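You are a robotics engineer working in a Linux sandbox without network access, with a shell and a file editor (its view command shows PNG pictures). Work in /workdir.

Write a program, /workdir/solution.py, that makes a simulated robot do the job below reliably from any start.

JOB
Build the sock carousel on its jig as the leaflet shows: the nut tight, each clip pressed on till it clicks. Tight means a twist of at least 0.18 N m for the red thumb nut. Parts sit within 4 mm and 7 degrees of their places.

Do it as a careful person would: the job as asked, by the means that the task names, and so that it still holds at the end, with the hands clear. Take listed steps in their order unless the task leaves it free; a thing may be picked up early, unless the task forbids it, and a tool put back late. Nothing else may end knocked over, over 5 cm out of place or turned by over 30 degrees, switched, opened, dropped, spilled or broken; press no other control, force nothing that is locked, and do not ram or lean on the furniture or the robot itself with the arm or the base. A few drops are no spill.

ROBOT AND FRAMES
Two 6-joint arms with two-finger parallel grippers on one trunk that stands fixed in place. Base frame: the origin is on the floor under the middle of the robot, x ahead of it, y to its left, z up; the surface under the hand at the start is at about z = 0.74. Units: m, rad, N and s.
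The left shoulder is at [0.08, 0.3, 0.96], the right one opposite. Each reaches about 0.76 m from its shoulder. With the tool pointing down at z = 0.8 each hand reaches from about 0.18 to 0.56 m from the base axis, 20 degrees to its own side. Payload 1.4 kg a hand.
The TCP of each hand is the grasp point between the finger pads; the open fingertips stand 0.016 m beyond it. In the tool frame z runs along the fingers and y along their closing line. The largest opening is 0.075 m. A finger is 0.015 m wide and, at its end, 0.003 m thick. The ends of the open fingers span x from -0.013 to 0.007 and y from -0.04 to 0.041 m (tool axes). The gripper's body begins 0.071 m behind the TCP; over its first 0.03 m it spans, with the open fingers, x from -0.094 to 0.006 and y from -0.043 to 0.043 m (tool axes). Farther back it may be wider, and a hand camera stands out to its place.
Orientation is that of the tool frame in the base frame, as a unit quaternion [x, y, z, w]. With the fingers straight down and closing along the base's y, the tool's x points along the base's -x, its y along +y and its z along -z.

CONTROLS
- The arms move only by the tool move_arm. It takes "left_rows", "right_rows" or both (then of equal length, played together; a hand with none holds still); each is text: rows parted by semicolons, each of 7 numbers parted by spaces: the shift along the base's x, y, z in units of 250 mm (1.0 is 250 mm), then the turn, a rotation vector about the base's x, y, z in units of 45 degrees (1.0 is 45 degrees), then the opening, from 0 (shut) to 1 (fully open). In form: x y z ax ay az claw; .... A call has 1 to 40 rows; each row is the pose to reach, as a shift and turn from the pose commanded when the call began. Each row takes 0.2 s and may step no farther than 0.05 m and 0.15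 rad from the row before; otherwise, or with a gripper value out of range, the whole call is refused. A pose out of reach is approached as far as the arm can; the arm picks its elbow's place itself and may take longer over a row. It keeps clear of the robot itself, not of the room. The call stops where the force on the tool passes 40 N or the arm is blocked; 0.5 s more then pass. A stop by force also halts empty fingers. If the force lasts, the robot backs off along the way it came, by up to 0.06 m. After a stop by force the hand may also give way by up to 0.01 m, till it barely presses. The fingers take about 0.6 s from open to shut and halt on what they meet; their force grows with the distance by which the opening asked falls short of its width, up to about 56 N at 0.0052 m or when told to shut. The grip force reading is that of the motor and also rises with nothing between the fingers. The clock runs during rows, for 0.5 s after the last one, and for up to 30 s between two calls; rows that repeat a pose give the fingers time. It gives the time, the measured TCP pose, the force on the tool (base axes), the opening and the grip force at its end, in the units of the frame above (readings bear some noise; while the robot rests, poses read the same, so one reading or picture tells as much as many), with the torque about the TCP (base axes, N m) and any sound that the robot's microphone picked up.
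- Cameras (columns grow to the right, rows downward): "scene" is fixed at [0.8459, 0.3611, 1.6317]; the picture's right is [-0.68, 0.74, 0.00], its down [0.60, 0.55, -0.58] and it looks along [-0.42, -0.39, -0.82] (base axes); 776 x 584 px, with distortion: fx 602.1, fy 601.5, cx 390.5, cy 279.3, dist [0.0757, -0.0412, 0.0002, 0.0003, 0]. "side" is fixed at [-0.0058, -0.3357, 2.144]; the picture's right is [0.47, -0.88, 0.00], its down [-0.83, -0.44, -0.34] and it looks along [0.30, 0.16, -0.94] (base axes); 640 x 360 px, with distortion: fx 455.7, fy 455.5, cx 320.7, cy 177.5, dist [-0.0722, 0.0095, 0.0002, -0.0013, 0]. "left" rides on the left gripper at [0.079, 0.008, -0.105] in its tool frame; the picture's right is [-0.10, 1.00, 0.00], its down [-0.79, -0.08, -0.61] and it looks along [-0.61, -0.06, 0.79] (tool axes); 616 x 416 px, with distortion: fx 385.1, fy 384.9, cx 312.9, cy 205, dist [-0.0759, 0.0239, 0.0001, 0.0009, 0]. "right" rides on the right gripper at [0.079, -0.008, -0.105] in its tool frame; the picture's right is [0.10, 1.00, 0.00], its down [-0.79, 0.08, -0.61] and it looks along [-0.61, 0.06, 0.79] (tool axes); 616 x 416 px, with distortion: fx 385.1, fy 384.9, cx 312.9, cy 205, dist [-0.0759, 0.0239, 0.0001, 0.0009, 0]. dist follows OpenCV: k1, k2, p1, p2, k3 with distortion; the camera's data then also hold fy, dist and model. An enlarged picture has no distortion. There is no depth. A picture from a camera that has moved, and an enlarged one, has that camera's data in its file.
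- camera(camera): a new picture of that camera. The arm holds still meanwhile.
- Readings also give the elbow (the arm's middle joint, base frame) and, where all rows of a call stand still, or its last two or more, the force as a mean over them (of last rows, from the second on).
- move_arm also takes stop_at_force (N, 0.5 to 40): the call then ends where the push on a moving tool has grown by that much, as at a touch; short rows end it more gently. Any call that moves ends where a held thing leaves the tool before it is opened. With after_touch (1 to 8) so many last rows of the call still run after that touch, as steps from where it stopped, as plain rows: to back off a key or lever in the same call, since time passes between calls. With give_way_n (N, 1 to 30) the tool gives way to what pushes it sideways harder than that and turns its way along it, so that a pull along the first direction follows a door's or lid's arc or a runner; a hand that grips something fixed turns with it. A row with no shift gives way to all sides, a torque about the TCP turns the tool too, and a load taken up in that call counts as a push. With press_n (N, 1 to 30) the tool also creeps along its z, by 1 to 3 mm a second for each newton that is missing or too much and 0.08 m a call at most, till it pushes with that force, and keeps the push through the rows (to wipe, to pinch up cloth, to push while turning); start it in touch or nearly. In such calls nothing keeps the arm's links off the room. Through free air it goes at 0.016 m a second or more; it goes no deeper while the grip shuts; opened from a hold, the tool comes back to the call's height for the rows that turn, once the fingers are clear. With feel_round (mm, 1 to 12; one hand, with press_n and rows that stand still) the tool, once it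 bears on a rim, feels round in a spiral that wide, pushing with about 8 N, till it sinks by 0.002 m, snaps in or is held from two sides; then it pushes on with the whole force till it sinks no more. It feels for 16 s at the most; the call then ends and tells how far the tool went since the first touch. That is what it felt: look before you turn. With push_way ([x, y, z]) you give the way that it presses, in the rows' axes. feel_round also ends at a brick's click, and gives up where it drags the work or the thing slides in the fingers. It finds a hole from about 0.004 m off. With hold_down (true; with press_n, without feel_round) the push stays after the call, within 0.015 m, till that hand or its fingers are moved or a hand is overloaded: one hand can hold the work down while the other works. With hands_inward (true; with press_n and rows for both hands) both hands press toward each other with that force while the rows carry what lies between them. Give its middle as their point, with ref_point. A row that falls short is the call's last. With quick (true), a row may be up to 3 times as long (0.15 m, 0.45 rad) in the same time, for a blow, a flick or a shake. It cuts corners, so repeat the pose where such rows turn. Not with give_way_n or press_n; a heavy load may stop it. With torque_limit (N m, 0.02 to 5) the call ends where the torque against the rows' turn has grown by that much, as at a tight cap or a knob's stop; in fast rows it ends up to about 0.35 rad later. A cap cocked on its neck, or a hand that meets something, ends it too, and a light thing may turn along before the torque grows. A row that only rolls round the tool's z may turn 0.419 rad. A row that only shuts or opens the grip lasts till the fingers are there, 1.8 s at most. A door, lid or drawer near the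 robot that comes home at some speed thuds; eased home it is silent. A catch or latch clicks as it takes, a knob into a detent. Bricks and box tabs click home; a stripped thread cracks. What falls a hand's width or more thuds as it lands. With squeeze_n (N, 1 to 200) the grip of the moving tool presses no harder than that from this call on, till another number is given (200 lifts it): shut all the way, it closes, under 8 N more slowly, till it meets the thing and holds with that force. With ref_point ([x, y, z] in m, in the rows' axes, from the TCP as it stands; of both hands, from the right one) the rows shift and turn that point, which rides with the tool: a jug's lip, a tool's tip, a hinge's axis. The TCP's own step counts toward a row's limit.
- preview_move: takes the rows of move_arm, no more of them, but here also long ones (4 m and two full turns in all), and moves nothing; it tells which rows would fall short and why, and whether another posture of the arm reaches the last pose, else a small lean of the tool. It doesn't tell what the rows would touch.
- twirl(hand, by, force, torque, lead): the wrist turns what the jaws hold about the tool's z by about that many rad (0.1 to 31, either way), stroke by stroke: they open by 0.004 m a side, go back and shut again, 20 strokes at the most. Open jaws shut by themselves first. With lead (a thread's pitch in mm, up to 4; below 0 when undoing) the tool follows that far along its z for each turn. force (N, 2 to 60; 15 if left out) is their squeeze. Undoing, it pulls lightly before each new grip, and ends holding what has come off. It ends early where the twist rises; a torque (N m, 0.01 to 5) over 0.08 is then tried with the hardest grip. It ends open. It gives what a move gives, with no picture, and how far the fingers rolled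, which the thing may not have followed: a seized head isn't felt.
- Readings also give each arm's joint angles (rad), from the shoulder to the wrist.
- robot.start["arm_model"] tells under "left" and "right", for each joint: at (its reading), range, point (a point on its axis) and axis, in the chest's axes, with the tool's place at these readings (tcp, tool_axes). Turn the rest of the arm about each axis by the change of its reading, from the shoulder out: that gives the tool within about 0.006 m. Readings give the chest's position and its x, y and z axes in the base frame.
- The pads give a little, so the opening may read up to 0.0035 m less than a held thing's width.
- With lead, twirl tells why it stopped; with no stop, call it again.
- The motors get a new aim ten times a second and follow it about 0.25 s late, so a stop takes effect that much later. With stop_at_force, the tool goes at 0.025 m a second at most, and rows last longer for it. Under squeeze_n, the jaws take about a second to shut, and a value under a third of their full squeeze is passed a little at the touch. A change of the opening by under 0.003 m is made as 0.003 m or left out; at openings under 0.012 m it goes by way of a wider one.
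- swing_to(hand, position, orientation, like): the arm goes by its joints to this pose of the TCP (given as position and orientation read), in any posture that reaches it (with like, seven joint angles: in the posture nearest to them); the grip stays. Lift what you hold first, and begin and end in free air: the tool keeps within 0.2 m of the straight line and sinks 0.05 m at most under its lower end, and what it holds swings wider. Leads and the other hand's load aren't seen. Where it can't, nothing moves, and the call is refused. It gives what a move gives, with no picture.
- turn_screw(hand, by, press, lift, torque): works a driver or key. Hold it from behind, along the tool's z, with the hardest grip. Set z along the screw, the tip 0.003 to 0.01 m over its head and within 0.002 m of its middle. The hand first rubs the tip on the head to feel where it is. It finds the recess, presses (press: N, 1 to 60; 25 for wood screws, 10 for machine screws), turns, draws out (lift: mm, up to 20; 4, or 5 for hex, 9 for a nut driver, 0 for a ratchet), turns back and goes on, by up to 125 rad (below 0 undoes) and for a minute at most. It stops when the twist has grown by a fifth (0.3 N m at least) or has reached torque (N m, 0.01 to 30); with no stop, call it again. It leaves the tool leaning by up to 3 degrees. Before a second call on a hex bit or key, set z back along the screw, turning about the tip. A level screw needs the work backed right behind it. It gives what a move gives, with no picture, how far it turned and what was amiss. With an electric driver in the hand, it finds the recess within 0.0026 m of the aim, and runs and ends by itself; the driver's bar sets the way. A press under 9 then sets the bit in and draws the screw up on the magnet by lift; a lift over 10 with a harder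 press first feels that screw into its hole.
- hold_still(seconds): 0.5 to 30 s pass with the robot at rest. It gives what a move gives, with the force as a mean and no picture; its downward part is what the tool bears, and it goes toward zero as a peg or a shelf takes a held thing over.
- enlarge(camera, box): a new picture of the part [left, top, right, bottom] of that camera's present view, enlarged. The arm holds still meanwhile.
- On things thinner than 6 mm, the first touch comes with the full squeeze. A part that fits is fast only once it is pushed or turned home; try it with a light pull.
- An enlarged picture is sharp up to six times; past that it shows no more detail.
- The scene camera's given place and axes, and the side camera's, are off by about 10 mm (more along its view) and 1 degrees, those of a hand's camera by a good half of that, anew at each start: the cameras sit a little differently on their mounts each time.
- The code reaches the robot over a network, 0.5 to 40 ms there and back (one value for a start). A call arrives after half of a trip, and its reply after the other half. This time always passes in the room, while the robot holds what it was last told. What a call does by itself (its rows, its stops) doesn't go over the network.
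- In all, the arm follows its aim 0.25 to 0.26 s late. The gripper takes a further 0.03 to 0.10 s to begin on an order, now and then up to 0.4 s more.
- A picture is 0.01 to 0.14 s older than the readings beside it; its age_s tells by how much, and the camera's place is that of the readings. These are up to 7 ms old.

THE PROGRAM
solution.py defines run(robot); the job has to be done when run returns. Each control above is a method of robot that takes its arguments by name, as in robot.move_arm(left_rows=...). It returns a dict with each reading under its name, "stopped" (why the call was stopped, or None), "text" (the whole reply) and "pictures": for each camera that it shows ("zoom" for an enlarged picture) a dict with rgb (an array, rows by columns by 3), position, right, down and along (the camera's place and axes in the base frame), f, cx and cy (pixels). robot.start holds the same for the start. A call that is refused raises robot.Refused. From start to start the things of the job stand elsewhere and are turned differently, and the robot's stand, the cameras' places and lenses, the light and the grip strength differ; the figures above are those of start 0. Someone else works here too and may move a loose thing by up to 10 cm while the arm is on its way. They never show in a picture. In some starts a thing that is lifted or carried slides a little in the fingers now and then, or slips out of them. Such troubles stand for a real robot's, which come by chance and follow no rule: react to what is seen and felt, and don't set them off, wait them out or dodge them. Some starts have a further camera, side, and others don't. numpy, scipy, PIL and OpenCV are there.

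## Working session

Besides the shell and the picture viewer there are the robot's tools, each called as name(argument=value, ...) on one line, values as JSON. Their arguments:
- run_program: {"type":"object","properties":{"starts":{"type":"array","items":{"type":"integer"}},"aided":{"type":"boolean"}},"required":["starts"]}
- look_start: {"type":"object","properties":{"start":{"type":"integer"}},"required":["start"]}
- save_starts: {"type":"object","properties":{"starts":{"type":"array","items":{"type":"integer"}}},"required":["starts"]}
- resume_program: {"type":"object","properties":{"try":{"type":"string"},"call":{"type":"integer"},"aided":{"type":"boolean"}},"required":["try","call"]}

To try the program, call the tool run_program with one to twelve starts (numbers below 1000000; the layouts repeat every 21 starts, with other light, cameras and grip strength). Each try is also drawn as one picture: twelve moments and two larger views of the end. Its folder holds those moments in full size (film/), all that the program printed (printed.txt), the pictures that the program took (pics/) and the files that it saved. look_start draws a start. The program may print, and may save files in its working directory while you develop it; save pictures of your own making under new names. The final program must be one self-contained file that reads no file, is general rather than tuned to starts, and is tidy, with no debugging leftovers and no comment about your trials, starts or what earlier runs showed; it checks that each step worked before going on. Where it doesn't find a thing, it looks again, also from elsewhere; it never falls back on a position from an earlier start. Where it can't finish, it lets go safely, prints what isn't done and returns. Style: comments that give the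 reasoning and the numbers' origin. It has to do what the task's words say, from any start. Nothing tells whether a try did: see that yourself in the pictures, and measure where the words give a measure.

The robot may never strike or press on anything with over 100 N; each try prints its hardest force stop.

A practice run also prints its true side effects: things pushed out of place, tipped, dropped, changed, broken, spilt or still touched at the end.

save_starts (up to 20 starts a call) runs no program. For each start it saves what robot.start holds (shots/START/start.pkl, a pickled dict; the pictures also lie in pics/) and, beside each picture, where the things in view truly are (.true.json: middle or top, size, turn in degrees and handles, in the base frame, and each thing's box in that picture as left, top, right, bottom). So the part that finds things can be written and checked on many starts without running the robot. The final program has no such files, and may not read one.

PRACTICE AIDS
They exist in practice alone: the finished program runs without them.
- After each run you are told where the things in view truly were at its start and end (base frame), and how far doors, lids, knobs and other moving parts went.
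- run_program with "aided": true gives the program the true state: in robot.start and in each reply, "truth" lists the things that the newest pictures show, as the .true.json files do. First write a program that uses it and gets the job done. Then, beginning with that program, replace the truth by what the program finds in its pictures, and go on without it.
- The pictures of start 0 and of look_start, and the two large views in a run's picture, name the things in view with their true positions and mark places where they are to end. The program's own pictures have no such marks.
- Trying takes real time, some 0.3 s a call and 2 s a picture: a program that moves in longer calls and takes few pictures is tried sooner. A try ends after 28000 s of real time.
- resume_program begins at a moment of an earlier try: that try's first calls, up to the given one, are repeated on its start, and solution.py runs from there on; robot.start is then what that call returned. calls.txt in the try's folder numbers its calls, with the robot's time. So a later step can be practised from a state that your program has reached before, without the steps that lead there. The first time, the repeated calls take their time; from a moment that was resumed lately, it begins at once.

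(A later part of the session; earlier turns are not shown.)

```bash
cd /workdir && cat src/10_base.py src/20_shape.py src/30_view.py src/45_things.py
```

```text
import contextlib
import copy
import functools
from types import SimpleNamespace

import cv2
import numpy as np
from scipy.optimize import linear_sum_assignment
from scipy.spatial import ConvexHull
from scipy.spatial.transform import Rotation

MM = 0.001
DEG = np.pi / 180
X, Y, Z = np.eye(3)


# ---------------------------------------------------------------- poses (4 x 4 matrices)

def rot(vector):
    return cv2.Rodrigues(np.asarray(vector, float))[0]


def rotvec(matrix):
    return Rotation.from_matrix(matrix[:3, :3]).as_rotvec()


def pose(position=(0, 0, 0), rotation=None):
    t = np.eye(4)
    t[:3, 3] = position
    if rotation is not None:
        t[:3, :3] = rotation
    return t


def shift(x=0.0, y=0.0, z=0.0):
    return pose((x, y, z))


def turn(axis, angle):
    return pose(rotation=rot(np.asarray(axis) * angle))


def inv(t):
    return pose(-t[:3, :3].T @ t[:3, 3], t[:3, :3].T)


def apply(t, points):
    return np.asarray(points) @ t[:3, :3].T + t[:3, 3]


def twist(v):
    """The pose made of a shift v[:3] and a rotation vector v[3:]."""
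    return pose(v[:3], rot(v[3:]))


def untwist(t):
    return np.r_[t[:3, 3], rotvec(t)]


def nudge(t, v):
    """t shifted by v[:3] and turned about its own origin by v[3:], both in the outer axes."""
    return pose(t[:3, 3] + v[:3], rot(v[3:]) @ t[:3, :3])


def gap(a, b):
    """The nudge that takes pose a to pose b."""
    return np.r_[b[:3, 3] - a[:3, 3], rotvec(b[:3, :3] @ a[:3, :3].T)]


def unit(v):
    return v / max(np.linalg.norm(v), 1e-12)


def norm(v):
    return float(np.linalg.norm(v))


def wrap(angle, period=2 * np.pi):
    return (angle + period / 2) % period - period / 2


def heading(v):
    return np.arctan2(v[1], v[0])


def grid_of(*axes):
    return np.stack(np.meshgrid(*axes, indexing="ij"), -1).reshape(-1, len(axes))


def ramp(value, low, high):
    return np.clip((value - low) / (high - low), 0, 1)


def angle_between(a, b):
    return np.arccos(np.clip(unit(a) @ unit(b), -1, 1))


# ---------------------------------------------------------------- shapes

class Shape:
    """A rigid thing made of convex pieces, with the edges that a picture of it shows.

    A piece is a cloud of corners. A mark is a closed line drawn on a face (the mouth of a
    hole), given with that face's normal. tint is the mix of a picture's tones in which the
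    thing outdoes all that may be behind it."""

    def __init__(self, pieces, marks=(), tint=None):
        self.corners, self.planes, self.tint = [], [], tint
        edges, normals, sharp = [], [], []
        count = 0
        for piece in pieces:
            hull = ConvexHull(piece)
            # Where two pieces share their corners they meet in a seam, which doesn't show.
            shared = [np.isclose(piece[:, None], other).all(axis=2).any(axis=1) for other in pieces if other is not piece]
            self.planes.append(np.unique(hull.equations.round(7), axis=0))
            for i, face in enumerate(hull.simplices):
                for k, j in enumerate(hull.neighbors[i]):
                    bend = hull.equations[i, :3] @ hull.equations[j, :3]
                    ends = np.delete(face, k)
                    if j > i and bend < 0.99999 and not any(s[ends].all() for s in shared):
                        edges.append(ends + count)
                        normals.append(hull.equations[[i, j], :3])
                        sharp.append(bend < np.cos(35 * DEG))
            self.corners.append(piece)
            count += len(piece)
        self.pieces = list(self.corners)
        for line, normal in marks:
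            for i in range(len(line)):
                edges.append([count + i, count + (i + 1) % len(line)])
                normals.append([normal, normal])
                sharp.append(True)
            self.corners.append(line)
            count += len(line)
        self.corners = np.vstack(self.corners)
        self.edges, self.normals, self.sharp = np.array(edges), np.array(normals), np.array(sharp)

    def hides(self, eye, points, margin=0.0):
        """Which points lie behind or within the shape as seen from eye (all in its frame)."""
        hidden = np.zeros(len(points), bool)
        rays = points - eye
        for planes in self.planes:
            out = planes[:, :3] @ eye + planes[:, 3] - margin
            rate = rays @ planes[:, :3].T
            cut = -out / np.where(np.abs(rate) < 1e-12, 1e-12, rate)
            enter = np.where(rate < 0, cut, 0).max(axis=1)
            leave = np.where(rate >= 0, cut, 1).min(axis=1)
            hidden |= enter < np.minimum(leave, 1)
        return hidden


def circle(radius, z, x=0.0, y=0.0, n=20):
    a = np.arange(n) * 2 * np.pi / n
    return np.c_[x + radius * np.cos(a), y + radius * np.sin(a), np.full(n, z)] * MM


def post(radius, z0, z1, x=0.0, y=0.0, n=20, chamfer=0.0):
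    rings = [circle(radius, z0, x, y, n), circle(radius, z1 - chamfer, x, y, n)]
    return np.vstack(rings + ([circle(radius - chamfer, z1, x, y, n)] if chamfer else []))


def prism(outline, z0, z1):
    return np.array([(x, y, z) for z in (z0, z1) for x, y in outline], float) * MM


def block(x0, x1, y0, y1, z0, z1):
    return prism([(x0, y0), (x1, y0), (x1, y1), (x0, y1)], z0, z1)


# ---------------------------------------------------------------- pictures and edge fitting

class View:
    """A picture without distortion. The camera's frame has x right, y down, z along the view."""

    def __init__(self, picture, camera=None):
        self.camera, self.q, self.terms = camera, None, None
        self.rgb = np.ascontiguousarray(picture["rgb"])
        self.f, self.centre = picture["f"], np.array([picture["cx"], picture["cy"]])
        if "dist" in picture:
            k = np.array([[self.f, 0, self.centre[0]], [0, picture["fy"], self.centre[1]], [0, 0, 1]])
            even = k.copy()
            even[1, 1] = self.f
            maps = cv2.initUndistortRectifyMap(k, np.array(picture["dist"], float), None, even,
                                               self.rgb.shape[1::-1], cv2.CV_32FC1)
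            self.rgb = cv2.remap(self.rgb, *maps, cv2.INTER_CUBIC, borderMode=cv2.BORDER_REPLICATE)
        axes = np.array([picture["right"], picture["down"], picture["along"]]).T
        self.given = pose(picture["position"], Rotation.from_matrix(axes).as_matrix())
        self.pose = self.given
        self.size = np.array(self.rgb.shape[1::-1])
        # On a log scale an edge is as strong in shadow as in light. Colour counts more than
        # brightness, since shadows have edges in brightness alone.
        r, g, b = np.log(cv2.GaussianBlur(self.rgb.astype(np.float32), (0, 0), 0.8) + 12).transpose(2, 0, 1)
        self.tones = np.dstack([(r + g + b) / 3, 1.2 * (r - g), 0.9 * (r + g) / 2 - 0.9 * b])
        self.known_slopes = {}

    def slopes(self, blur):
        """The tones' slopes along x and y, and their products, from which a step's height in any direction follows."""
        if blur not in self.known_slopes:
            image = cv2.GaussianBlur(self.tones, (0, 0), 0.8 * blur)
            dx, dy = (cv2.Sobel(image, -1, *d) * (blur / 4) for d in ((1, 0), (0, 1)))
            self.known_slopes = {blur: (dx, dy, np.dstack([np.einsum("ijk,ijk->ij", a, b) for a, b in ((dx, dx), (dx, dy), (dy, dy))]))}
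        return self.known_slopes[blur]

    def balance(self):
        """The colour cast, as the commonest tint of what is seen of the grey table."""
        uv = self.project(grid_of(np.arange(0.25, 0.65, 0.01), np.arange(-0.5, 0.6, 0.01), [TABLE]))
        light, *tint = sample(self.tones, uv[self.inside(uv)][:, None])[:, 0].T
        tint = np.array(tint).T[(light > np.log(70)) & (np.abs(tint).max(axis=0) < 0.45)]
        if len(tint) < 50:
            return np.zeros(3, np.float32)
        middle = np.median(tint, axis=0)
        for width in (0.15, 0.1, 0.06):
            weight = np.exp(-((tint - middle) ** 2).sum(axis=1) / width ** 2) + 1e-9
            middle = weight @ tint / weight.sum()
        return np.r_[0, middle].astype(np.float32)

    def without_picture(self):
        return SimpleNamespace(camera=self.camera, q=self.q, terms=self.terms, given=self.given)

    def reaches(self, point, widths):
        """Search widths given in mm at a point, as pixels."""
        scale = self.f / norm(point - self.pose[:3, 3])
        return [max(3, int(width * MM * scale)) for width in widths]

    def pixels(self, points):
        """Pixels of points given in the camera's frame."""
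        return points[..., :2] / np.maximum(points[..., 2:], 1e-3) * self.f + self.centre

    def project(self, points):
        return self.pixels(apply(inv(self.pose), points))

    def inside(self, uv, margin=0):
        return np.all((uv >= margin) & (uv <= self.size - 1 - margin), axis=-1)

    def rays(self, uv):
        xy = (np.asarray(uv, float) - self.centre) / self.f
        return np.concatenate([xy, np.ones_like(xy[..., :1])], axis=-1) @ self.pose[:3, :3].T

    def on_level(self, uv, z):
        rays = self.rays(uv)
        return self.pose[:3, 3] + rays * (z - self.pose[2, 3]) / rays[..., 2:]


def sample(image, uv):
    uv = np.asarray(uv, np.float32)
    flat = uv.reshape(len(uv), -1, 2)
    out = cv2.remap(image, flat[..., 0], flat[..., 1], cv2.INTER_LINEAR, borderMode=cv2.BORDER_REPLICATE)
    return out.reshape(uv.shape[:-1] + image.shape[2:])


class Edges:
    """Points on the visible edges of a shape, and the steps in the picture that lie near them.

    seen is the shape's pose in the camera's frame; blockers are (shape, pose in that frame,
    margin) of things that may stand in the way."""

    def __init__(self, view, shape, seen, blockers=(), spacing=5.0):
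        self.view = view
        eye = inv(seen)[:3, 3]
        a, b = shape.corners[shape.edges].transpose(1, 0, 2)
        facing = np.einsum("ekj,ej->ek", shape.normals, eye - a) > 0
        outline = facing[:, 0] != facing[:, 1]
        shown = np.flatnonzero(outline | (shape.sharp & facing.any(axis=1)))
        ua, ub = view.pixels(apply(seen, a[shown])), view.pixels(apply(seen, b[shown]))
        ends = np.cumsum(np.minimum(np.linalg.norm(ub - ua, axis=1), 2000.0))
        at = np.arange(spacing / 2, ends[-1], spacing)
        k = np.searchsorted(ends, at)
        starts = np.r_[0, ends[:-1]]
        share = (at - starts[k]) / (ends[k] - starts[k])
        edge = shown[k]
        points = a[edge] + share[:, None] * (b - a)[edge]
        along = (ub - ua)[k] / np.linalg.norm((ub - ua)[k], axis=1, keepdims=True)
        keep = view.inside(view.pixels(apply(seen, points)), 4)
        keep[keep] = ~shape.hides(eye, points[keep], -0.08 * MM)
        for other, where, margin in blockers:
            back = inv(where)
            keep[keep] = ~other.hides(back[:3, 3], apply(back @ seen, points[keep]), margin)
        self.edge, self.share, self.points = edge[keep], share[keep], points[keep]
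        self.outline = outline[self.edge]
        self.along = along[keep]
        self.across = self.along[:, ::-1] * [-1, 1]
        self.uv = view.pixels(apply(seen, self.points))
        # On the silhouette, the side on which the thing lies (1 or -1 along across); elsewhere 0.
        self.inward, self.tint = np.zeros(len(self)), shape.tint
        if shape.tint is not None:
            aside = np.c_[self.across, 0 * self.inward] * 0.6 * MM
            for side in (1, -1):
                self.inward += side * shape.hides(eye, apply(inv(seen), 2 * (apply(seen, self.points) + side * aside)))

    def __len__(self):
        return len(self.points)

    def search(self, reach):
        """Finds the three strongest steps within reach pixels across each point's edge."""
        steps = np.arange(-reach - 2, reach + 3)
        uv = (self.uv[:, None, None] + steps[:, None, None] * self.across[:, None, None]
              + np.array([-1.5, 0, 1.5])[:, None] * self.along[:, None, None])
        strip = sample(self.view.tones, uv).mean(axis=2)
        slope = np.linalg.norm(strip[:, 2:] - strip[:, :-2], axis=2)
        if self.tint is not None:
            # On the silhouette only a step into the thing's colour counts, not a shadow or a highlight.
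            rise = (strip[:, 2:] - strip[:, :-2]) @ self.tint * self.inward[:, None]
            slope = np.where(self.inward[:, None] != 0, np.minimum(slope, 2.5 * np.maximum(rise, 0)), slope)
        before, here, after = slope[:, :-2], slope[:, 1:-1], slope[:, 2:]
        peaks = np.where((here >= before) & (here > after), here, 0)
        best = np.argsort(-peaks, axis=1)[:, :3]
        before, here, after, peaks = (np.take_along_axis(v, best, 1) for v in (before, here, after, peaks))
        fine = np.clip(0.5 * (after - before) / np.maximum(2 * here - before - after, 1e-9), -0.5, 0.5)
        self.found = (self.uv * self.across).sum(axis=1)[:, None] + best - reach + fine
        # Grain makes steps of up to about 0.03; one of 0.15 is a sure edge.
        self.strength = np.clip((peaks - 0.03) / 0.12, 0, 1)
        return self

    def offsets(self, seen):
        return (self.view.pixels(apply(seen, self.points)) * self.across).sum(axis=1)

    def match(self, seen, width):
        """Each point's distance to its likeliest step, and the weight that it deserves."""
        miss = self.found - self.offsets(seen)[:, None]
        weight = self.strength / (1 + (miss / width) ** 2) ** 2
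        best = weight.argmax(axis=1)[:, None]
        return np.take_along_axis(miss, best, 1)[:, 0], np.take_along_axis(weight, best, 1)[:, 0]

    def best_move(self, moves, rates, blur):
        """The move that lays most points on steps running their way, and a score up to 1.
        rates tells how far each point goes in the picture for each of a move's numbers."""
        pick = slice(None, None, len(self) // 300 + 1)
        uv = self.uv[pick, None] + moves @ rates[pick]
        dx, dy, products = self.view.slopes(blur)
        xx, xy, yy = sample(products, uv).transpose(2, 0, 1)
        nx, ny = self.across[pick].T[:, :, None]
        across = np.maximum(xx * nx * nx + 2 * xy * nx * ny + yy * ny * ny, 0)
        fit = np.sqrt(across) - 0.7 * np.sqrt(np.maximum(xx + yy - across, 0))
        if self.tint is not None:
            inward, tint = self.inward[pick, None], self.tint.astype(np.float32)
            rise = (sample(dx @ tint, uv) * nx + sample(dy @ tint, uv) * ny) * inward
            fit = np.where(inward != 0, np.minimum(fit, 2.5 * rise), fit)
        score = (np.clip(fit, -0.05, 0.2) * self.view.inside(uv)).mean(axis=0) / 0.2
        return moves[score.argmax()], score.max()

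    def best_shift(self, reach):
        """The best shift in the picture, up to reach pixels."""
        coarse = max(1, int(reach / 20))
        steps = np.arange(-reach, reach + 1, coarse)
        return self.best_move(grid_of(steps, steps), np.tile(np.eye(2), (len(self), 1, 1)), coarse)


def search_edges(view, shape, place, blockers, moves, step):
    """Tries a lattice of small moves, step metres apart, where a fit might stick half way."""
    seen = place(np.zeros(moves.shape[1]))
    edges = Edges(view, shape, seen, blockers, 2.5)
    if len(edges) < 8:
        return 0 * moves[0], 0.0
    rates = np.stack([view.pixels(apply(place(s), edges.points)) - edges.uv for s in np.eye(moves.shape[1]) * 1e-5], 1) * 1e5
    return edges.best_move(moves, rates, max(1, round(0.6 * step * view.f / norm(seen[:3, 3]))))


def fit_edges(targets, spread, schedule=(12, 6, 3), spacing=5.0):
    """Finds the parameters that lay shapes on the edges of pictures.

    A target is (view, shape, place, blockers), where place(v) is the shape's pose in the
    camera's frame for parameters v. spread is the standard deviation of each parameter before
    the pictures were seen, or their covariance. schedule lists the search widths in pixels.
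    Returns v, its covariance and, for each target, the share of edge points that were matched."""
    spread = np.asarray(spread, float)
    prior = np.linalg.inv(spread) if spread.ndim == 2 else np.diag(spread ** -2)
    v = np.zeros(len(prior))
    steps = np.eye(len(v)) * 1e-5
    info, scores = prior, [0.0] * len(targets)
    for reach in schedule:
        sets = []
        for k, (view, shape, place, blockers) in enumerate(targets):
            seen = place(v)
            edges = Edges(view, shape, seen, blockers, max(spacing, reach / 2))
            scores[k] = 0.0
            if len(edges) >= 8:
                here = edges.offsets(seen)
                rates = np.array([edges.offsets(place(v + s)) - here for s in steps]).T * 1e5
                sets.append((k, edges.search(reach), place, rates))
        for width in np.maximum(reach * np.array([0.7, 0.5, 0.35, 0.25]), 0.9):
            info, pull = prior.copy(), -prior @ v
            for k, edges, place, rates in sets:
                miss, weight = edges.match(place(v), width)
                scores[k] = float(weight.mean())
                # Neighbouring points share their errors: they count as good to 1.5 widths each.
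                weight = weight / (1.5 * width) ** 2
                info += rates.T @ (rates * weight[:, None])
                pull += rates.T @ (miss * weight)
            v = v + np.linalg.solve(info, pull)
    return v, np.linalg.inv(info), scores


# ---------------------------------------------------------------- the things, measured from pictures (mm)

TABLE = 0.74
JIG_TOP = TABLE + 80 * MM
SLOT_TURN = 72 * DEG
PIN_RADIUS, PIN_TOP, STUD_TOP = 21.0, 9.0, 33.0

# The jig's frame: the origin in the middle of the hub's plate, x along one of its five slots.
HUB = Shape([post(30, -7.5, 0, n=40), post(3.9, 0, STUD_TOP, chamfer=1)]
            + [apply(turn(Z, k * SLOT_TURN), post(3, 0, PIN_TOP, PIN_RADIUS, n=16)) for k in range(5)]
            + [apply(turn(Z, (k + 0.5) * SLOT_TURN), prism([(14, 0), (29.8, 10.4), (29.8, -10.4)], 0, 5.6))
               for k in range(5)])
# The rim's edges are chamfered, and show 2 mm below its top.
RIM = Shape([post(128.2, -10.4, -2, n=96)], [(circle(65.9, -2, n=64), Z)])
STAND = Shape([post(100, -80, -10)])
SHELF = Shape([block(-90, 165, -437, 437, 817, 880)])

# The leaflet's frame: the origin under the middle of its lower edge, x away from the reader.
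LEAFLET_LEAN = turn(Y, 30 * DEG)
LEAFLET = Shape([apply(shift(z=8 * MM) @ LEAFLET_LEAN, block(0, 3, -210, 210, 0, 305))])
BOARD_TOP = 12.0
BOARD = Shape([block(-145, 145, -64, 64, 0, BOARD_TOP)])


def fingers(opening, top=5):
    """Both fingers in the tool's frame, down to their top-th section. A section gives its z, the
    x of the back edge, and the y of the inner face and of the outer face in front and behind."""
    sections = [(15, -4.5, 0.1, 2.8, 2.8), (2.4, -17.9, 0.4, 5, 4.5), (-12, -26.7, 0.7, 7.6, 7.7),
                (-27.2, -37.4, 1, 13.9, 14.6), (-46, -70, 1.3, 21.8, 18.4), (-56, -94, 1.5, 25.5, 22)][:top + 1]
    rings = [[(6.2, inner, z), (6.2, front, z), (back, inner, z), (back, behind, z)]
             for z, back, inner, front, behind in sections]
    return [(np.array(a + b) * MM + Y * opening / 2) * [1, side, 1] for side in (1, -1) for a, b in zip(rings, rings[1:])]


@functools.lru_cache(maxsize=None)
def hand_shape_mm(opening):
    return Shape(fingers(opening * MM) + [block(-94, 10, -65, 65, -100, -54)])


def hand_shape(opening):
    """The fingers and the gripper's front, as they stand in the way of their own camera."""
    return hand_shape_mm(round(opening / MM))


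class Solid:
    """A box, or a cylinder along its z, that the robot keeps clear of. Sizes are in mm."""

    def __init__(self, place, low, high, cylinder=False):
        low, high = np.array(low) * MM, np.array(high) * MM
        self.place, self.half, self.cylinder = place @ pose((low + high) / 2), (high - low) / 2, cylinder

    def at(self, place):
        return Solid(place @ self.place, -self.half / MM, self.half / MM, self.cylinder)

    def distance(self, points):
        p = np.abs((points - self.place[:3, 3]) @ self.place[:3, :3])
        if self.cylinder:
            a, b = np.hypot(p[..., 0], p[..., 1]) - self.half[0], p[..., 2] - self.half[2]
            return np.hypot(np.maximum(a, 0), np.maximum(b, 0)) + np.minimum(np.maximum(a, b), 0)
        a, b, c = np.moveaxis(p - self.half, -1, 0)
        outside = np.sqrt(np.maximum(a, 0) ** 2 + np.maximum(b, 0) ** 2 + np.maximum(c, 0) ** 2)
        return outside + np.minimum(np.maximum(np.maximum(a, b), c), 0)


def solid_box(x0, x1, y0, y1, z0, z1):
    return Solid(np.eye(4), (x0, y0, z0), (x1, y1, z1))


def solid_post(radius, z0, z1, x=0.0, y=0.0):
    return Solid(np.eye(4), (x - radius, y - radius, z0), (x + radius, y + radius, z1), True)


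TINT = {"green": np.array([0, -1, 0]), "red": np.array([0, 1, -0.4]), "yellow": np.array([0, -0.6, 0.8]), "blue": np.array([0, -0.4, -0.9])}


class Kind:
    """A kind of part. Its origin is the lower mouth of its hole, with z up as it is fitted."""

    def __init__(self, name, colour, count, shape, solids, rests):
        self.name, self.colour, self.count, self.shape, self.solids = name, colour, count, shape, solids
        self.low, self.high = shape.corners.min(axis=0), shape.corners.max(axis=0)
        self.middle = (self.low + self.high) / 2
        # Balls that stand for the part when it is carried: its corners, and points along its edges.
        ends = shape.corners[shape.edges]
        points = (ends[:, :1] + np.linspace(0, 1, 16)[:, None] * (ends[:, 1:] - ends[:, :1])).reshape(-1, 3)
        points = points[np.unique((points / (6 * MM)).round(), axis=0, return_index=True)[1]]
        self.balls = np.c_[points, np.zeros(len(points))]
        # Points spread through its body, where a picture has to show its colour.
        cloud = grid_of(*(np.linspace(a, b, max(5, int((b - a) / (3 * MM))) + 2)[1:-1] for a, b in zip(self.low, self.high)))
        inside = np.any([(cloud @ p[:, :3].T + p[:, 3]).max(axis=1) < -1 * MM for p in shape.planes], axis=0)
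        self.body = cloud[inside][np.random.default_rng(0).permutation(inside.sum())[:60]]
        # The ways it can rest on a level top: its middle over the origin, its length along x.
        self.rests = []
        for rest in rests:
            rest = rest @ pose(-self.middle)
            self.rests.append(shift(z=-apply(rest, shape.corners)[:, 2].min()) @ rest)
        self.length = np.eye(3)[np.argmax(self.high - self.low)]
        self.round = self.high[0] - self.low[0] == self.high[1] - self.low[1] > self.high[2]

    def stands(self, place):
        return abs(place[2, :3] @ self.length) > 0.85

    def nearest_rest(self, place):
        return min(self.rests, key=lambda rest: norm(np.abs(rest[2, :3]) - np.abs(place[2, :3])))

    def levelled(self, place):
        """The place turned about the part's middle into the nearest way of resting."""
        ups = [Z] + [rest[2, :3] * [side, side, 1] for rest in self.rests for side in (1, -1)]
        up = max(ups, key=lambda up: up @ place[2, :3])
        return place @ pose(self.middle) @ turn(unit(np.cross(up, place[2, :3])), angle_between(up, place[2, :3])) @ pose(-self.middle)


def clip_kind(colour, length, socket, hole, half_width, sections):
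    body = np.array([(a * half, b * half_width, z) for a in (1, -1) for b in (1, -1) for z, half in sections]) * MM
    shape = Shape([post(socket, 0, 9.9, n=24), body], [(circle(hole, 0), -Z)], TINT[colour])
    # Lying, it rests on its socket and near the tip of its jaws.
    return Kind(colour + " clip", colour, 5, shape,
                [solid_post(socket, 0, 10), solid_box(-sections[0][1], sections[0][1], -half_width, half_width, 10, length)],
                [turn(Y, 93 * DEG), turn(Y, 91 * DEG) @ turn(Z, 90 * DEG)])


# An arm's head, round its hole, is a little higher than its bar.
ARM_TOP, HEAD_TOP = 11.2, 12.0
INNER_PEG, OUTER_PEG, PEG_TOP = 51.4, 102.6, 20.0
ARM = Kind("arm", "green", 5,
           Shape([block(-8.5, 115.5, -6.95, 6.95, 0, ARM_TOP), post(2.5, ARM_TOP, PEG_TOP, INNER_PEG, n=16, chamfer=1),
                  post(3.5, ARM_TOP, PEG_TOP, OUTER_PEG, n=16, chamfer=1)],
                 [(circle(3.65, ARM_TOP), Z), (circle(3.65, 0), -Z), (np.array([(9.1, -6.5, ARM_TOP), (9.1, 6.5, ARM_TOP)]) * MM, Z)], TINT["green"]),
           [solid_box(-9, 115, -7, 7, 0, ARM_TOP), solid_post(2.5, ARM_TOP, 20, INNER_PEG), solid_post(3.5, ARM_TOP, 20, OUTER_PEG)],
           [np.eye(4)])
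DISC = Kind("clamp disc", "white", 1, Shape([post(27.7, 0, 4, n=40), post(12.8, 4, 12, n=32)], [(circle(4.6, 12), Z), (circle(4.6, 0), -Z)]),
            [solid_post(28, 0, 4), solid_post(13, 4, 12)], [np.eye(4)])
NUT = Kind("thumb nut", "red", 1, Shape([post(7.6, 0, 6, n=24), post(14, 6, 16, n=32)], [(circle(4.2, 16), Z), (circle(4.2, 0), -Z)], TINT["red"]),
           [solid_post(7.6, 0, 6), solid_post(14, 6, 16)], [np.eye(4)])
# A clip's x stands on its two flat faces; the sections give its z and half its thickness there.
YELLOW = clip_kind("yellow", 47, 6.5, 2.65, 5.85, [(12.9, 6.05), (39.6, 5.0), (47, 2.35)])
BLUE = clip_kind("blue", 56, 8.3, 3.7, 7.5, [(12.8, 7.7), (46.3, 6.4), (56, 3.1)])
CLIPS = [YELLOW, BLUE]
KINDS = [ARM, DISC, NUT] + CLIPS

JIG_SOLIDS = [solid_post(130, -12, 0), solid_post(117, -80, -12), solid_post(31.5, 0, 6), solid_post(24, 0, 9), solid_post(4, 0, 35)]
LEAFLET_SOLIDS = [solid_box(0, 6, -215, 215, -10, 310).at(shift(z=8 * MM) @ LEAFLET_LEAN), solid_box(0, 190, -215, 215, 0, 10),
                  solid_box(90, 190, -150, 150, 0, 160)]
BOARD_SOLIDS = [solid_box(-145, 145, -64, 64, 0, BOARD_TOP)] + [solid_post(3.5, BOARD_TOP, 21, x, y)
                                                               for x in range(-116, 117, 58) for y in (-36, 36)]
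# The walls behind the table and to its right, from the jig's middle.
WALL_SOLIDS = [solid_box(570, 900, -900, 900, 0, 1500), solid_box(-300, 900, -1100, -760, 0, 1500)]
# The robot's own shelf, with 5 mm to spare since the arm refuses to come near it, and the mast on it.
TRUNK_SOLIDS = [solid_box(-90, 170, -442, 442, 812, 885), solid_post(45, 880, 1800, -20)]
```

```bash
cd /workdir && cat src/60_hand.py src/70_cell.py
```

```text
# ---------------------------------------------------------------- moving a hand

WIDEST = 75 * MM


class Trouble(Exception):
    """A step didn't work; whoever catches this looks again and tries anew."""


class Lacking(Exception):
    """Something is missing without which the work can't go on."""


class Hand:
    """One arm. Poses that go in and out are true ones; the calibration turns them into readings."""

    def __init__(self, robot, name, calibration):
        self.robot, self.name, self.calibration = robot, name, calibration
        self.q, self.trail, self.reply = None, np.zeros(6), None
        self.held = self.grip = None
        self.heard = ""
        self.note(robot.start)
        self.opening = self.width
        self.any_view = View(robot.start["pictures"][name], name)
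        self.any_view.rgb = self.any_view.tones = None

    def note(self, reply):
        self.reply = reply
        self.read = pose(reply[self.name + "_position"], Rotation.from_quat(reply[self.name + "_orientation"]).as_matrix())
        q = inverse(self.name, self.read)
        if np.isnan(q).any():
            q = np.delete(reply[self.name + "_joint angles"], 2)
        if self.q is not None:
            # A joint that turns back takes up its slack within about 0.006 rad.
            self.trail = np.clip(self.trail + (q - self.q) / 0.003, -1, 1)
        self.q, self.width, self.heard = q, reply[self.name + "_grip_width"], self.heard + str(reply.get("heard", ""))
        self.force, self.torque = np.array(reply[self.name + "_wrist_force"]), np.array(reply[self.name + "_torque"])
        return reply

    @property
    def tool(self):
        return self.calibration.tool(self.name, self.q, self.trail)

    def zoom(self, points, margin):
        """An enlarged picture of some points, with a margin in metres round them."""
        view = self.any_view
        seen = apply(inv(self.tool @ self.calibration.mount(self.name)), points)
        uv = np.clip(view.pixels(seen), 0, view.size - 1)
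        half = (np.ptp(uv, axis=0) / 2 + margin * view.f / seen[:, 2].mean()) / view.size
        half = np.clip(half.max(), 0.125, 0.49) * view.size
        middle = np.clip((uv.min(axis=0) + uv.max(axis=0)) / 2, half, view.size - 1 - half)
        return self.look([*(middle - half), *(middle + half)])

    def look(self, box=None):
        if box is None:
            view = View(self.robot.camera(camera=self.name)["pictures"][self.name], self.name)
        else:
            view = View(self.robot.enlarge(camera=self.name, box=[int(b) for b in box])["pictures"]["zoom"], self.name)
        view.q = inverse(self.name, view.given @ inv(MOUNT[self.name]))
        view.terms = Calibration.terms(self.name, view.q, self.trail)
        view.pose, view.opening = self.calibration.camera(view), self.width
        return view

    def play(self, steps, **options):
        """Plays rows; a step is a shift and a turn from the pose commanded so far."""
        claw = np.clip(self.opening / WIDEST, 0, 1)
        rows = "; ".join(" ".join(f"{v:.6f}" for v in (*(s[:3] / 0.25), *(s[3:] / (45 * DEG)), claw)) for s in steps)
        reply = self.note(self.robot.move_arm(**{self.name + "_rows": rows}, **options))
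        if self.held is not None and self.width < 1 * MM:
            raise Trouble(f"the {self.held.kind.name} slipped out of the fingers")
        if "out of reach" in reply["text"]:
            raise Trouble(f"the {self.name} arm can't reach a pose")
        return reply

    def slide(self, step, pace=0.03, rest=0, **options):
        """Moves straight by a step, pace metres to the row."""
        count = int(max(norm(step[:3]) / pace, norm(step[3:]) / 0.12)) + 1
        return self.play([step * min(k / count, 1) for k in range(1, count + rest + 1)], **options)

    def step_to(self, tool):
        """The step that brings the tool truly to a pose, with the slack that the joints take up."""
        turning = inverse(self.name, inv(self.calibration.base(self.name)) @ tool) - inverse(self.name, inv(self.calibration.base(self.name)) @ self.tool)
        q = self.calibration.joints(self.name, tool, np.clip(self.trail + turning / 0.0008, -1, 1))
        if np.isnan(q).any():
            raise Trouble("a pose is out of reach")
        return gap(self.read, forward(self.name, q))

    def settle(self, tool, within=1 * MM, pace=0.03, tries=4):
        """Goes straight to a pose, and makes up for what the soft joints leave undone."""
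        for _ in range(tries):
            miss = gap(self.tool, tool)
            if norm(miss[:3]) < within and norm(miss[3:]) < 0.5 * DEG + within / 0.2:
                break
            if self.slide(self.step_to(tool), pace)["stopped"]:
                raise Trouble("the arm was stopped: " + str(self.reply["stopped"]))
        return gap(self.tool, tool)

    def sweep(self, postures):
        """Follows straight lines in joint angles through the postures."""
        path = np.vstack([np.linspace(a, b, int(np.abs(b - a).max() / 0.015) + 2)[1:]
                          for a, b in zip([self.q] + postures, postures)])
        poses = [forward(self.name, q) for q in path]
        while poses:
            steps, last, origin = [], np.zeros(6), self.read
            # A row may step 0.05 m and 0.15 rad; the first and last ones are shorter, to ease the arm.
            while poses and len(steps) < 39 and norm(last[3:]) < 2.5:
                ease = 0.55 if not steps or len(poses) < 8 else 1.0
                step = gap(origin, poses.pop(0))
                while poses:
                    ahead = gap(origin, poses[0])
                    if norm((ahead - last)[:3]) > 0.048 * ease or norm((ahead - last)[3:]) > 0.145 * ease:
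                        break
                    step = ahead
                    poses.pop(0)
                steps.append(step)
                last = step
            if self.play(steps)["stopped"]:
                raise Trouble("the arm was stopped: " + str(self.reply["stopped"]))

    def trace_path(self, tools, **options):
        """Moves through true poses, one to a row, the first being about where the tool is. Whatever
        push the hand exerts there is kept up on the way."""
        rough = self.calibration.rough_joints(self.name, np.array(tools))
        trails = np.vstack([self.trail, np.clip(np.diff(rough, axis=0) / 0.003, -1, 1)])
        reads = [forward(self.name, self.calibration.joints(self.name, tool, trail)) for tool, trail in zip(tools, trails)]
        return self.play([gap(reads[0], read) for read in reads[1:]], **options)

    def open(self, opening, **options):
        self.opening = opening
        return self.play([np.zeros(6)], **options)

    def balls(self, opening=None):
        balls = hand_balls(self.name, max(self.width, self.opening) if opening is None else opening)
        return balls if self.held is None else np.vstack([balls, carried(self.grip, self.held.kind.balls)])

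    def solids(self):
        """This arm as an obstacle to the other one."""
        balls = np.vstack([arm_balls(self.name, self.q), carried(self.tool, np.array([(-10, 0, -10, 45), (-44, 0, -70, 80), (85, 0, -112, 25)]) * MM),
                           np.c_[np.linspace(arm_base(self.name), chain(self.name, self.q)[1][2], 4), np.full(4, 0.05)]])
        return [Solid(pose(b[:3]), -np.full(3, b[3] / MM + 15), np.full(3, b[3] / MM + 15), True) for b in balls]


# ---------------------------------------------------------------- the work place

def aimed(z, x_hint):
    """Axes with this z, and x as near to the hint as can be."""
    z = unit(np.asarray(z, float))
    x = unit(x_hint - (x_hint @ z) * z)
    return np.array([x, np.cross(z, x), z]).T


class Part:
    def __init__(self, kind, place):
        self.kind, self.place = kind, place
        self.fitted, self.sharp = False, 0.0

    @property
    def middle(self):
        return apply(self.place, self.kind.middle)

    def solids(self):
        return [s.at(self.place) for s in self.kind.solids]


class Cell:
    """The robot, and what it knows of the things on the table."""

    # Drawn in and turned outward, a hand is clear of the table and of the other arm's work.
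    PARKED = np.array([-0.6, -0.25, 1.75, 1.3, np.pi / 2, 0])

    def __init__(self, robot):
        self.robot, self.calibration = robot, Calibration()
        self.hands = {name: Hand(robot, name, self.calibration) for name in SIDE}
        self.leaflet = self.board = self.table = self.last_laid = None
        self.parts, self.last_seen = [], np.array([0.4, 0, TABLE])
        self.jig_known = self.surveyed = False
        # The hand and the pose with which a part is being taken or fitted, and those with which that went wrong.
        self.attempt, self.shunned = None, []
        self.random = np.random.default_rng(0)

    @property
    def jig(self):
        return self.calibration.jig

    def other(self, hand):
        return self.hands["left" if hand.name == "right" else "right"]

    def obstacles(self, without=()):
        solids = [TABLE_SOLID] + TRUNK_SOLIDS
        for place, pieces in ((self.jig if self.jig_known else None, JIG_SOLIDS), (self.leaflet, LEAFLET_SOLIDS), (self.board, BOARD_SOLIDS),
                              (self.table, WALL_SOLIDS)):
            solids += [s.at(place) for s in pieces if place is not None]
        held = [hand.held for hand in self.hands.values()]
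        return solids + [s for part in self.parts if part not in held and part not in without for s in part.solids()]

    def room_at(self, hand, postures, balls, solids):
        """The clearance of an arm in each posture."""
        tools = np.array([self.calibration.tool(hand.name, q) for q in postures])
        postures, balls = np.array(postures), carried(tools, balls)
        return np.minimum(clearance(np.concatenate([balls, arm_balls(hand.name, postures)], axis=1), solids),
                          own_room(hand.name, postures, balls) + 10 * MM)

    def route(self, hand, goal, margin):
        """Postures to pass on the way to goal, or None. An end may have less room than the
        margin; the way then has to gain room as it leaves that end."""
        balls, solids = hand.balls(), self.obstacles() + self.other(hand).solids()
        ends = np.minimum(self.room_at(hand, [hand.q, goal], balls, solids), margin) - 1.5 * MM

        def free(a, b):
            path = np.linspace(a, b, int(np.abs(b - a).max() / 0.04) + 3)
            need = np.minimum(ends[0] + 0.05 * np.abs(path - hand.q).max(axis=1), ends[1] + 0.05 * np.abs(path - goal).max(axis=1))
            return np.all(self.room_at(hand, path, balls, solids) >= np.minimum(need, margin))

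        def raised(q, height, way=Z):
            high = inverse(hand.name, pose(height * way) @ forward(hand.name, q))
            return high if np.isfinite(strain(high)) else drawn_in(q, height / 0.3)

        def drawn_in(q, share):
            return q + share * (np.r_[q[0], 0.1, 1.5, 1.3, q[4:]] - q)

        def arches(a, b):
            yield [b]
            for lifted, amounts in ((raised, (0.04, 0.09, 0.15)), (drawn_in, (0.5, 1))):
                for amount in amounts:
                    first, last = lifted(a, amount), lifted(b, amount)
                    yield from ([lifted((a + b) / 2, amount), b], [first, b], [last, b], [first, last, b])
            for _ in range(10):
                between = self.random.uniform(np.minimum(a, b), np.maximum(a, b))
                yield [raised(a, 0.06), drawn_in(between, self.random.random()), raised(b, 0.06), b]

        def doorway(q):
            """The roomiest of some postures that can be had straight from one in a narrow place."""
            near = [q] + [raised(q, self.random.uniform(0.03, 0.09), unit(self.random.normal(size=3) + Z)) for _ in range(30)]
            return next((near[k] for k in np.argsort(-self.room_at(hand, near, balls, solids)) if free(q, near[k])), q)

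        def ways():
            yield from arches(hand.q, goal)
            for _ in range(2):
                first, last = doorway(hand.q), doorway(goal)
                yield from ([first] + way + [goal] for way in arches(first, last))

        return next((way for way in ways() if all(free(a, b) for a, b in zip([hand.q] + way, way))), None)

    def travel(self, hand, goal, margin=15 * MM):
        """Takes a hand to a posture through free air; the other one makes room first."""
        other = self.other(hand)
        if goal is not self.PARKED and np.abs(other.q - self.PARKED).max() > 0.2:
            self.travel(other, self.PARKED)
        way = self.route(hand, goal, margin) or self.route(hand, goal, margin / 2) or self.route(hand, goal, 2 * MM)
        if way is None:
            raise Trouble(f"no free way for the {hand.name} arm")
        hand.sweep(way)

    def fixed_views(self):
        views = []
        for name in self.robot.start["pictures"]:
            if name not in SIDE:
                view = View(self.robot.camera(camera=name)["pictures"][name], name)
                view.pose = self.calibration.camera(view)
                views.append(view)
        return views

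    # ------------------------------------------------------------ finding the jig, and calibrating on it

    def blockers(self, view, without=()):
        """What may stand between a camera and a thing, in the camera's frame."""
        back = inv(view.pose)
        things = [(part.kind.shape, back @ part.place, 1.5 * MM) for part in self.parts
                  if part not in without and view.inside(view.project(part.middle), -150)
                  and all(part is not hand.held for hand in self.hands.values())]
        if view.camera in SIDE:
            hand, own = self.hands[view.camera], inv(self.calibration.mount(view.camera))
            things.append((hand_shape(view.opening), own, 1.2 * MM))
            if hand.held is not None and hand.held not in without:
                things.append((hand.held.kind.shape, own @ hand.grip, 2 * MM))
        return things

    def sight_fingers(self, view):
        """The fingers in a hand's own picture tell where its camera sits."""
        shape = Shape(fingers(view.opening, 4))
        shape.sharp[:] = False
        seen = inv(self.calibration.mount(view.camera))
        offset, _ = Edges(view, shape, seen, spacing=3).best_shift(28)
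        seen = nudge(seen, np.r_[offset / view.f * 0.12, 0, 0, 0, 0])
        x, covariance, (score,) = fit_edges([(view, shape, lambda x: nudge(seen, x), ())], [5 * MM] * 3 + [1 * DEG] * 3, (14, 9, 5, 3))
        if score > 0.45:
            self.calibration.add(view, "hand", nudge(seen, x), covariance + np.diag([0.3 * MM] * 3 + [0.3 * DEG] * 3) ** 2)
            view.pose = self.calibration.camera(view)
        return score > 0.45

    def sight_jig(self, view):
        """Fits the jig to a view, and adds that to the calibration. Tells whether it was seen."""
        seen, unsure = self.calibration.expect(view, "jig")
        blockers = self.blockers(view)
        doubt = np.sqrt(unsure[0, 0] + unsure[1, 1]) / seen[2, 3] * view.f
        hub = HUB if not any(part.fitted for part in self.parts) else None
        if doubt > 6:
            offset, _ = Edges(view, RIM, seen, blockers).best_shift(int(min(3.5 * doubt, 130)))
            moved = np.r_[(view.pixels(seen[:3, 3]) + offset - view.centre) / view.f, 1]
            seen = pose(rotation=rot(np.cross(unit(seen[:3, 3]), unit(moved)))) @ seen
            x, _, _ = fit_edges([(view, RIM, lambda x: nudge(seen, x), blockers)], [0.01, 0.01, 0.02, 0.07, 0.07, 0.07], (24, 16, 10, 5))
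            seen = nudge(seen, x)
        if hub and (doubt > 6 or np.trace(unsure[3:, 3:]) > (2 * DEG) ** 2):
            turns = np.arange(-36, 36, 3) * DEG
            scores = [Edges(view, hub, seen @ turn(Z, a), blockers, 2.5).best_shift(3)[1] for a in turns]
            seen = seen @ turn(Z, turns[np.argmax(scores)])
        targets = [(view, shape, lambda x: nudge(seen, x), blockers) for shape in (RIM, hub) if shape]
        x, covariance, scores = fit_edges(targets, [5 * MM] * 3 + [3 * DEG] * 3, (8, 5, 3))
        if scores[0] < 0.3 or scores[-1] < 0.25:
            return False
        self.calibration.add(view, "jig", nudge(seen, x), covariance)
        view.pose = self.calibration.camera(view)
        return True

    def viewpoints(self, hand, point, distances, count):
        """Random postures from which a hand's camera has a point just above its fingertips."""
        tools = []
        for _ in range(count):
            lean = rot(np.r_[self.random.uniform(-0.8, 0.8, 2), 0])
            axes = lean @ rot(Z * self.random.uniform(-np.pi, np.pi)) @ DOWN
            camera = pose(rotation=axes) @ self.calibration.mount(hand.name)
            ray = unit(np.array([self.random.uniform(-0.2, 0.2), self.random.uniform(-0.3, -0.2), 1]))
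            tools.append(pose(point - apply(camera, ray * self.random.uniform(*distances)), axes))
        postures = self.calibration.rough_joints(hand.name, np.array(tools))
        return postures[strain(postures) < 0.8]

    def calibrate(self, hand, count=8):
        """Looks at the jig from the postures that teach most about this arm. Returns the views."""
        solids = self.obstacles()
        postures = self.viewpoints(hand, self.jig[:3, 3], (0.2, 0.42), 1500)[:150]
        room = self.room_at(hand, postures, hand_balls(hand.name, WIDEST), solids)
        views = []
        for q in postures[room > 0.035]:
            view = SimpleNamespace(camera=hand.name, q=q, terms=Calibration.terms(hand.name, q, np.zeros(6)))
            camera = self.calibration.camera(view)
            view.steep, view.distance = -unit(self.jig[:3, 3] - camera[:3, 3])[2], norm(self.jig[:3, 3] - camera[:3, 3])
            if view.steep > 0.55:
                views.append(view)
        seen, own, taken = 0, 0, []

        def worth(view):
            if seen == 0:
                return view.steep - 3 * abs(view.distance - 0.3) - 0.1 * np.abs(view.q - hand.q).max()
            _, rates, noise = self.calibration.predict(view, "jig")
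            noise = noise + np.diag([1.5 * MM] * 3 + [0.6 * DEG] * 3) ** 2 * view.distance ** 2
            gain = np.linalg.slogdet(np.eye(6) + np.linalg.solve(noise, rates @ self.calibration.covariance @ rates.T))[1]
            return gain - 0.15 * gain * np.abs(view.q - hand.q).max()

        for _ in range(2 * count):
            if seen == count or not views:
                break
            goal = views.pop(int(np.argmax([worth(v) for v in views]))).q
            hand.opening = (WIDEST, 45 * MM)[min(own, 1)]
            self.travel(hand, goal, 30 * MM)
            view = hand.look()
            if own < 2:
                own += self.sight_fingers(view)
            seen += self.sight_jig(view)
            taken.append(view)
        if seen < 3:
            raise Trouble(f"the {hand.name} camera doesn't find the jig")
        return taken

    def locate_jig(self):
        """Finds the jig roughly: in the first pictures, then with the arms out of the way, then
        with the hands' cameras from several places."""
        views = [View(picture, name) for name, picture in self.robot.start["pictures"].items()]
        for hand in self.hands.values():
            self.travel(hand, self.PARKED)
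        fixed = self.fixed_views()
        finds = [find_rim(view) for view in views + fixed]
        for name, azimuth in (("left", 0.4), ("right", 0.4), ("left", -0.1), ("right", -0.1), ("left", 0.8), ("right", 0.8)):
            # The board and the floor score up to about 0.4.
            if max(score for _, score in finds) > 0.55:
                break
            self.travel(self.hands[name], np.array([azimuth, 0, 1.3, 1.3, np.pi / 2, 0]))
            finds.append(find_rim(self.hands[name].look()))
        middle, score = max(finds, key=lambda find: find[1])
        if score < 0.45:
            raise Trouble("the jig isn't to be seen")
        self.calibration.jig_guess, self.jig_known = pose(middle), True
        self.leaflet, _ = find_leaflet(fixed, middle)
```

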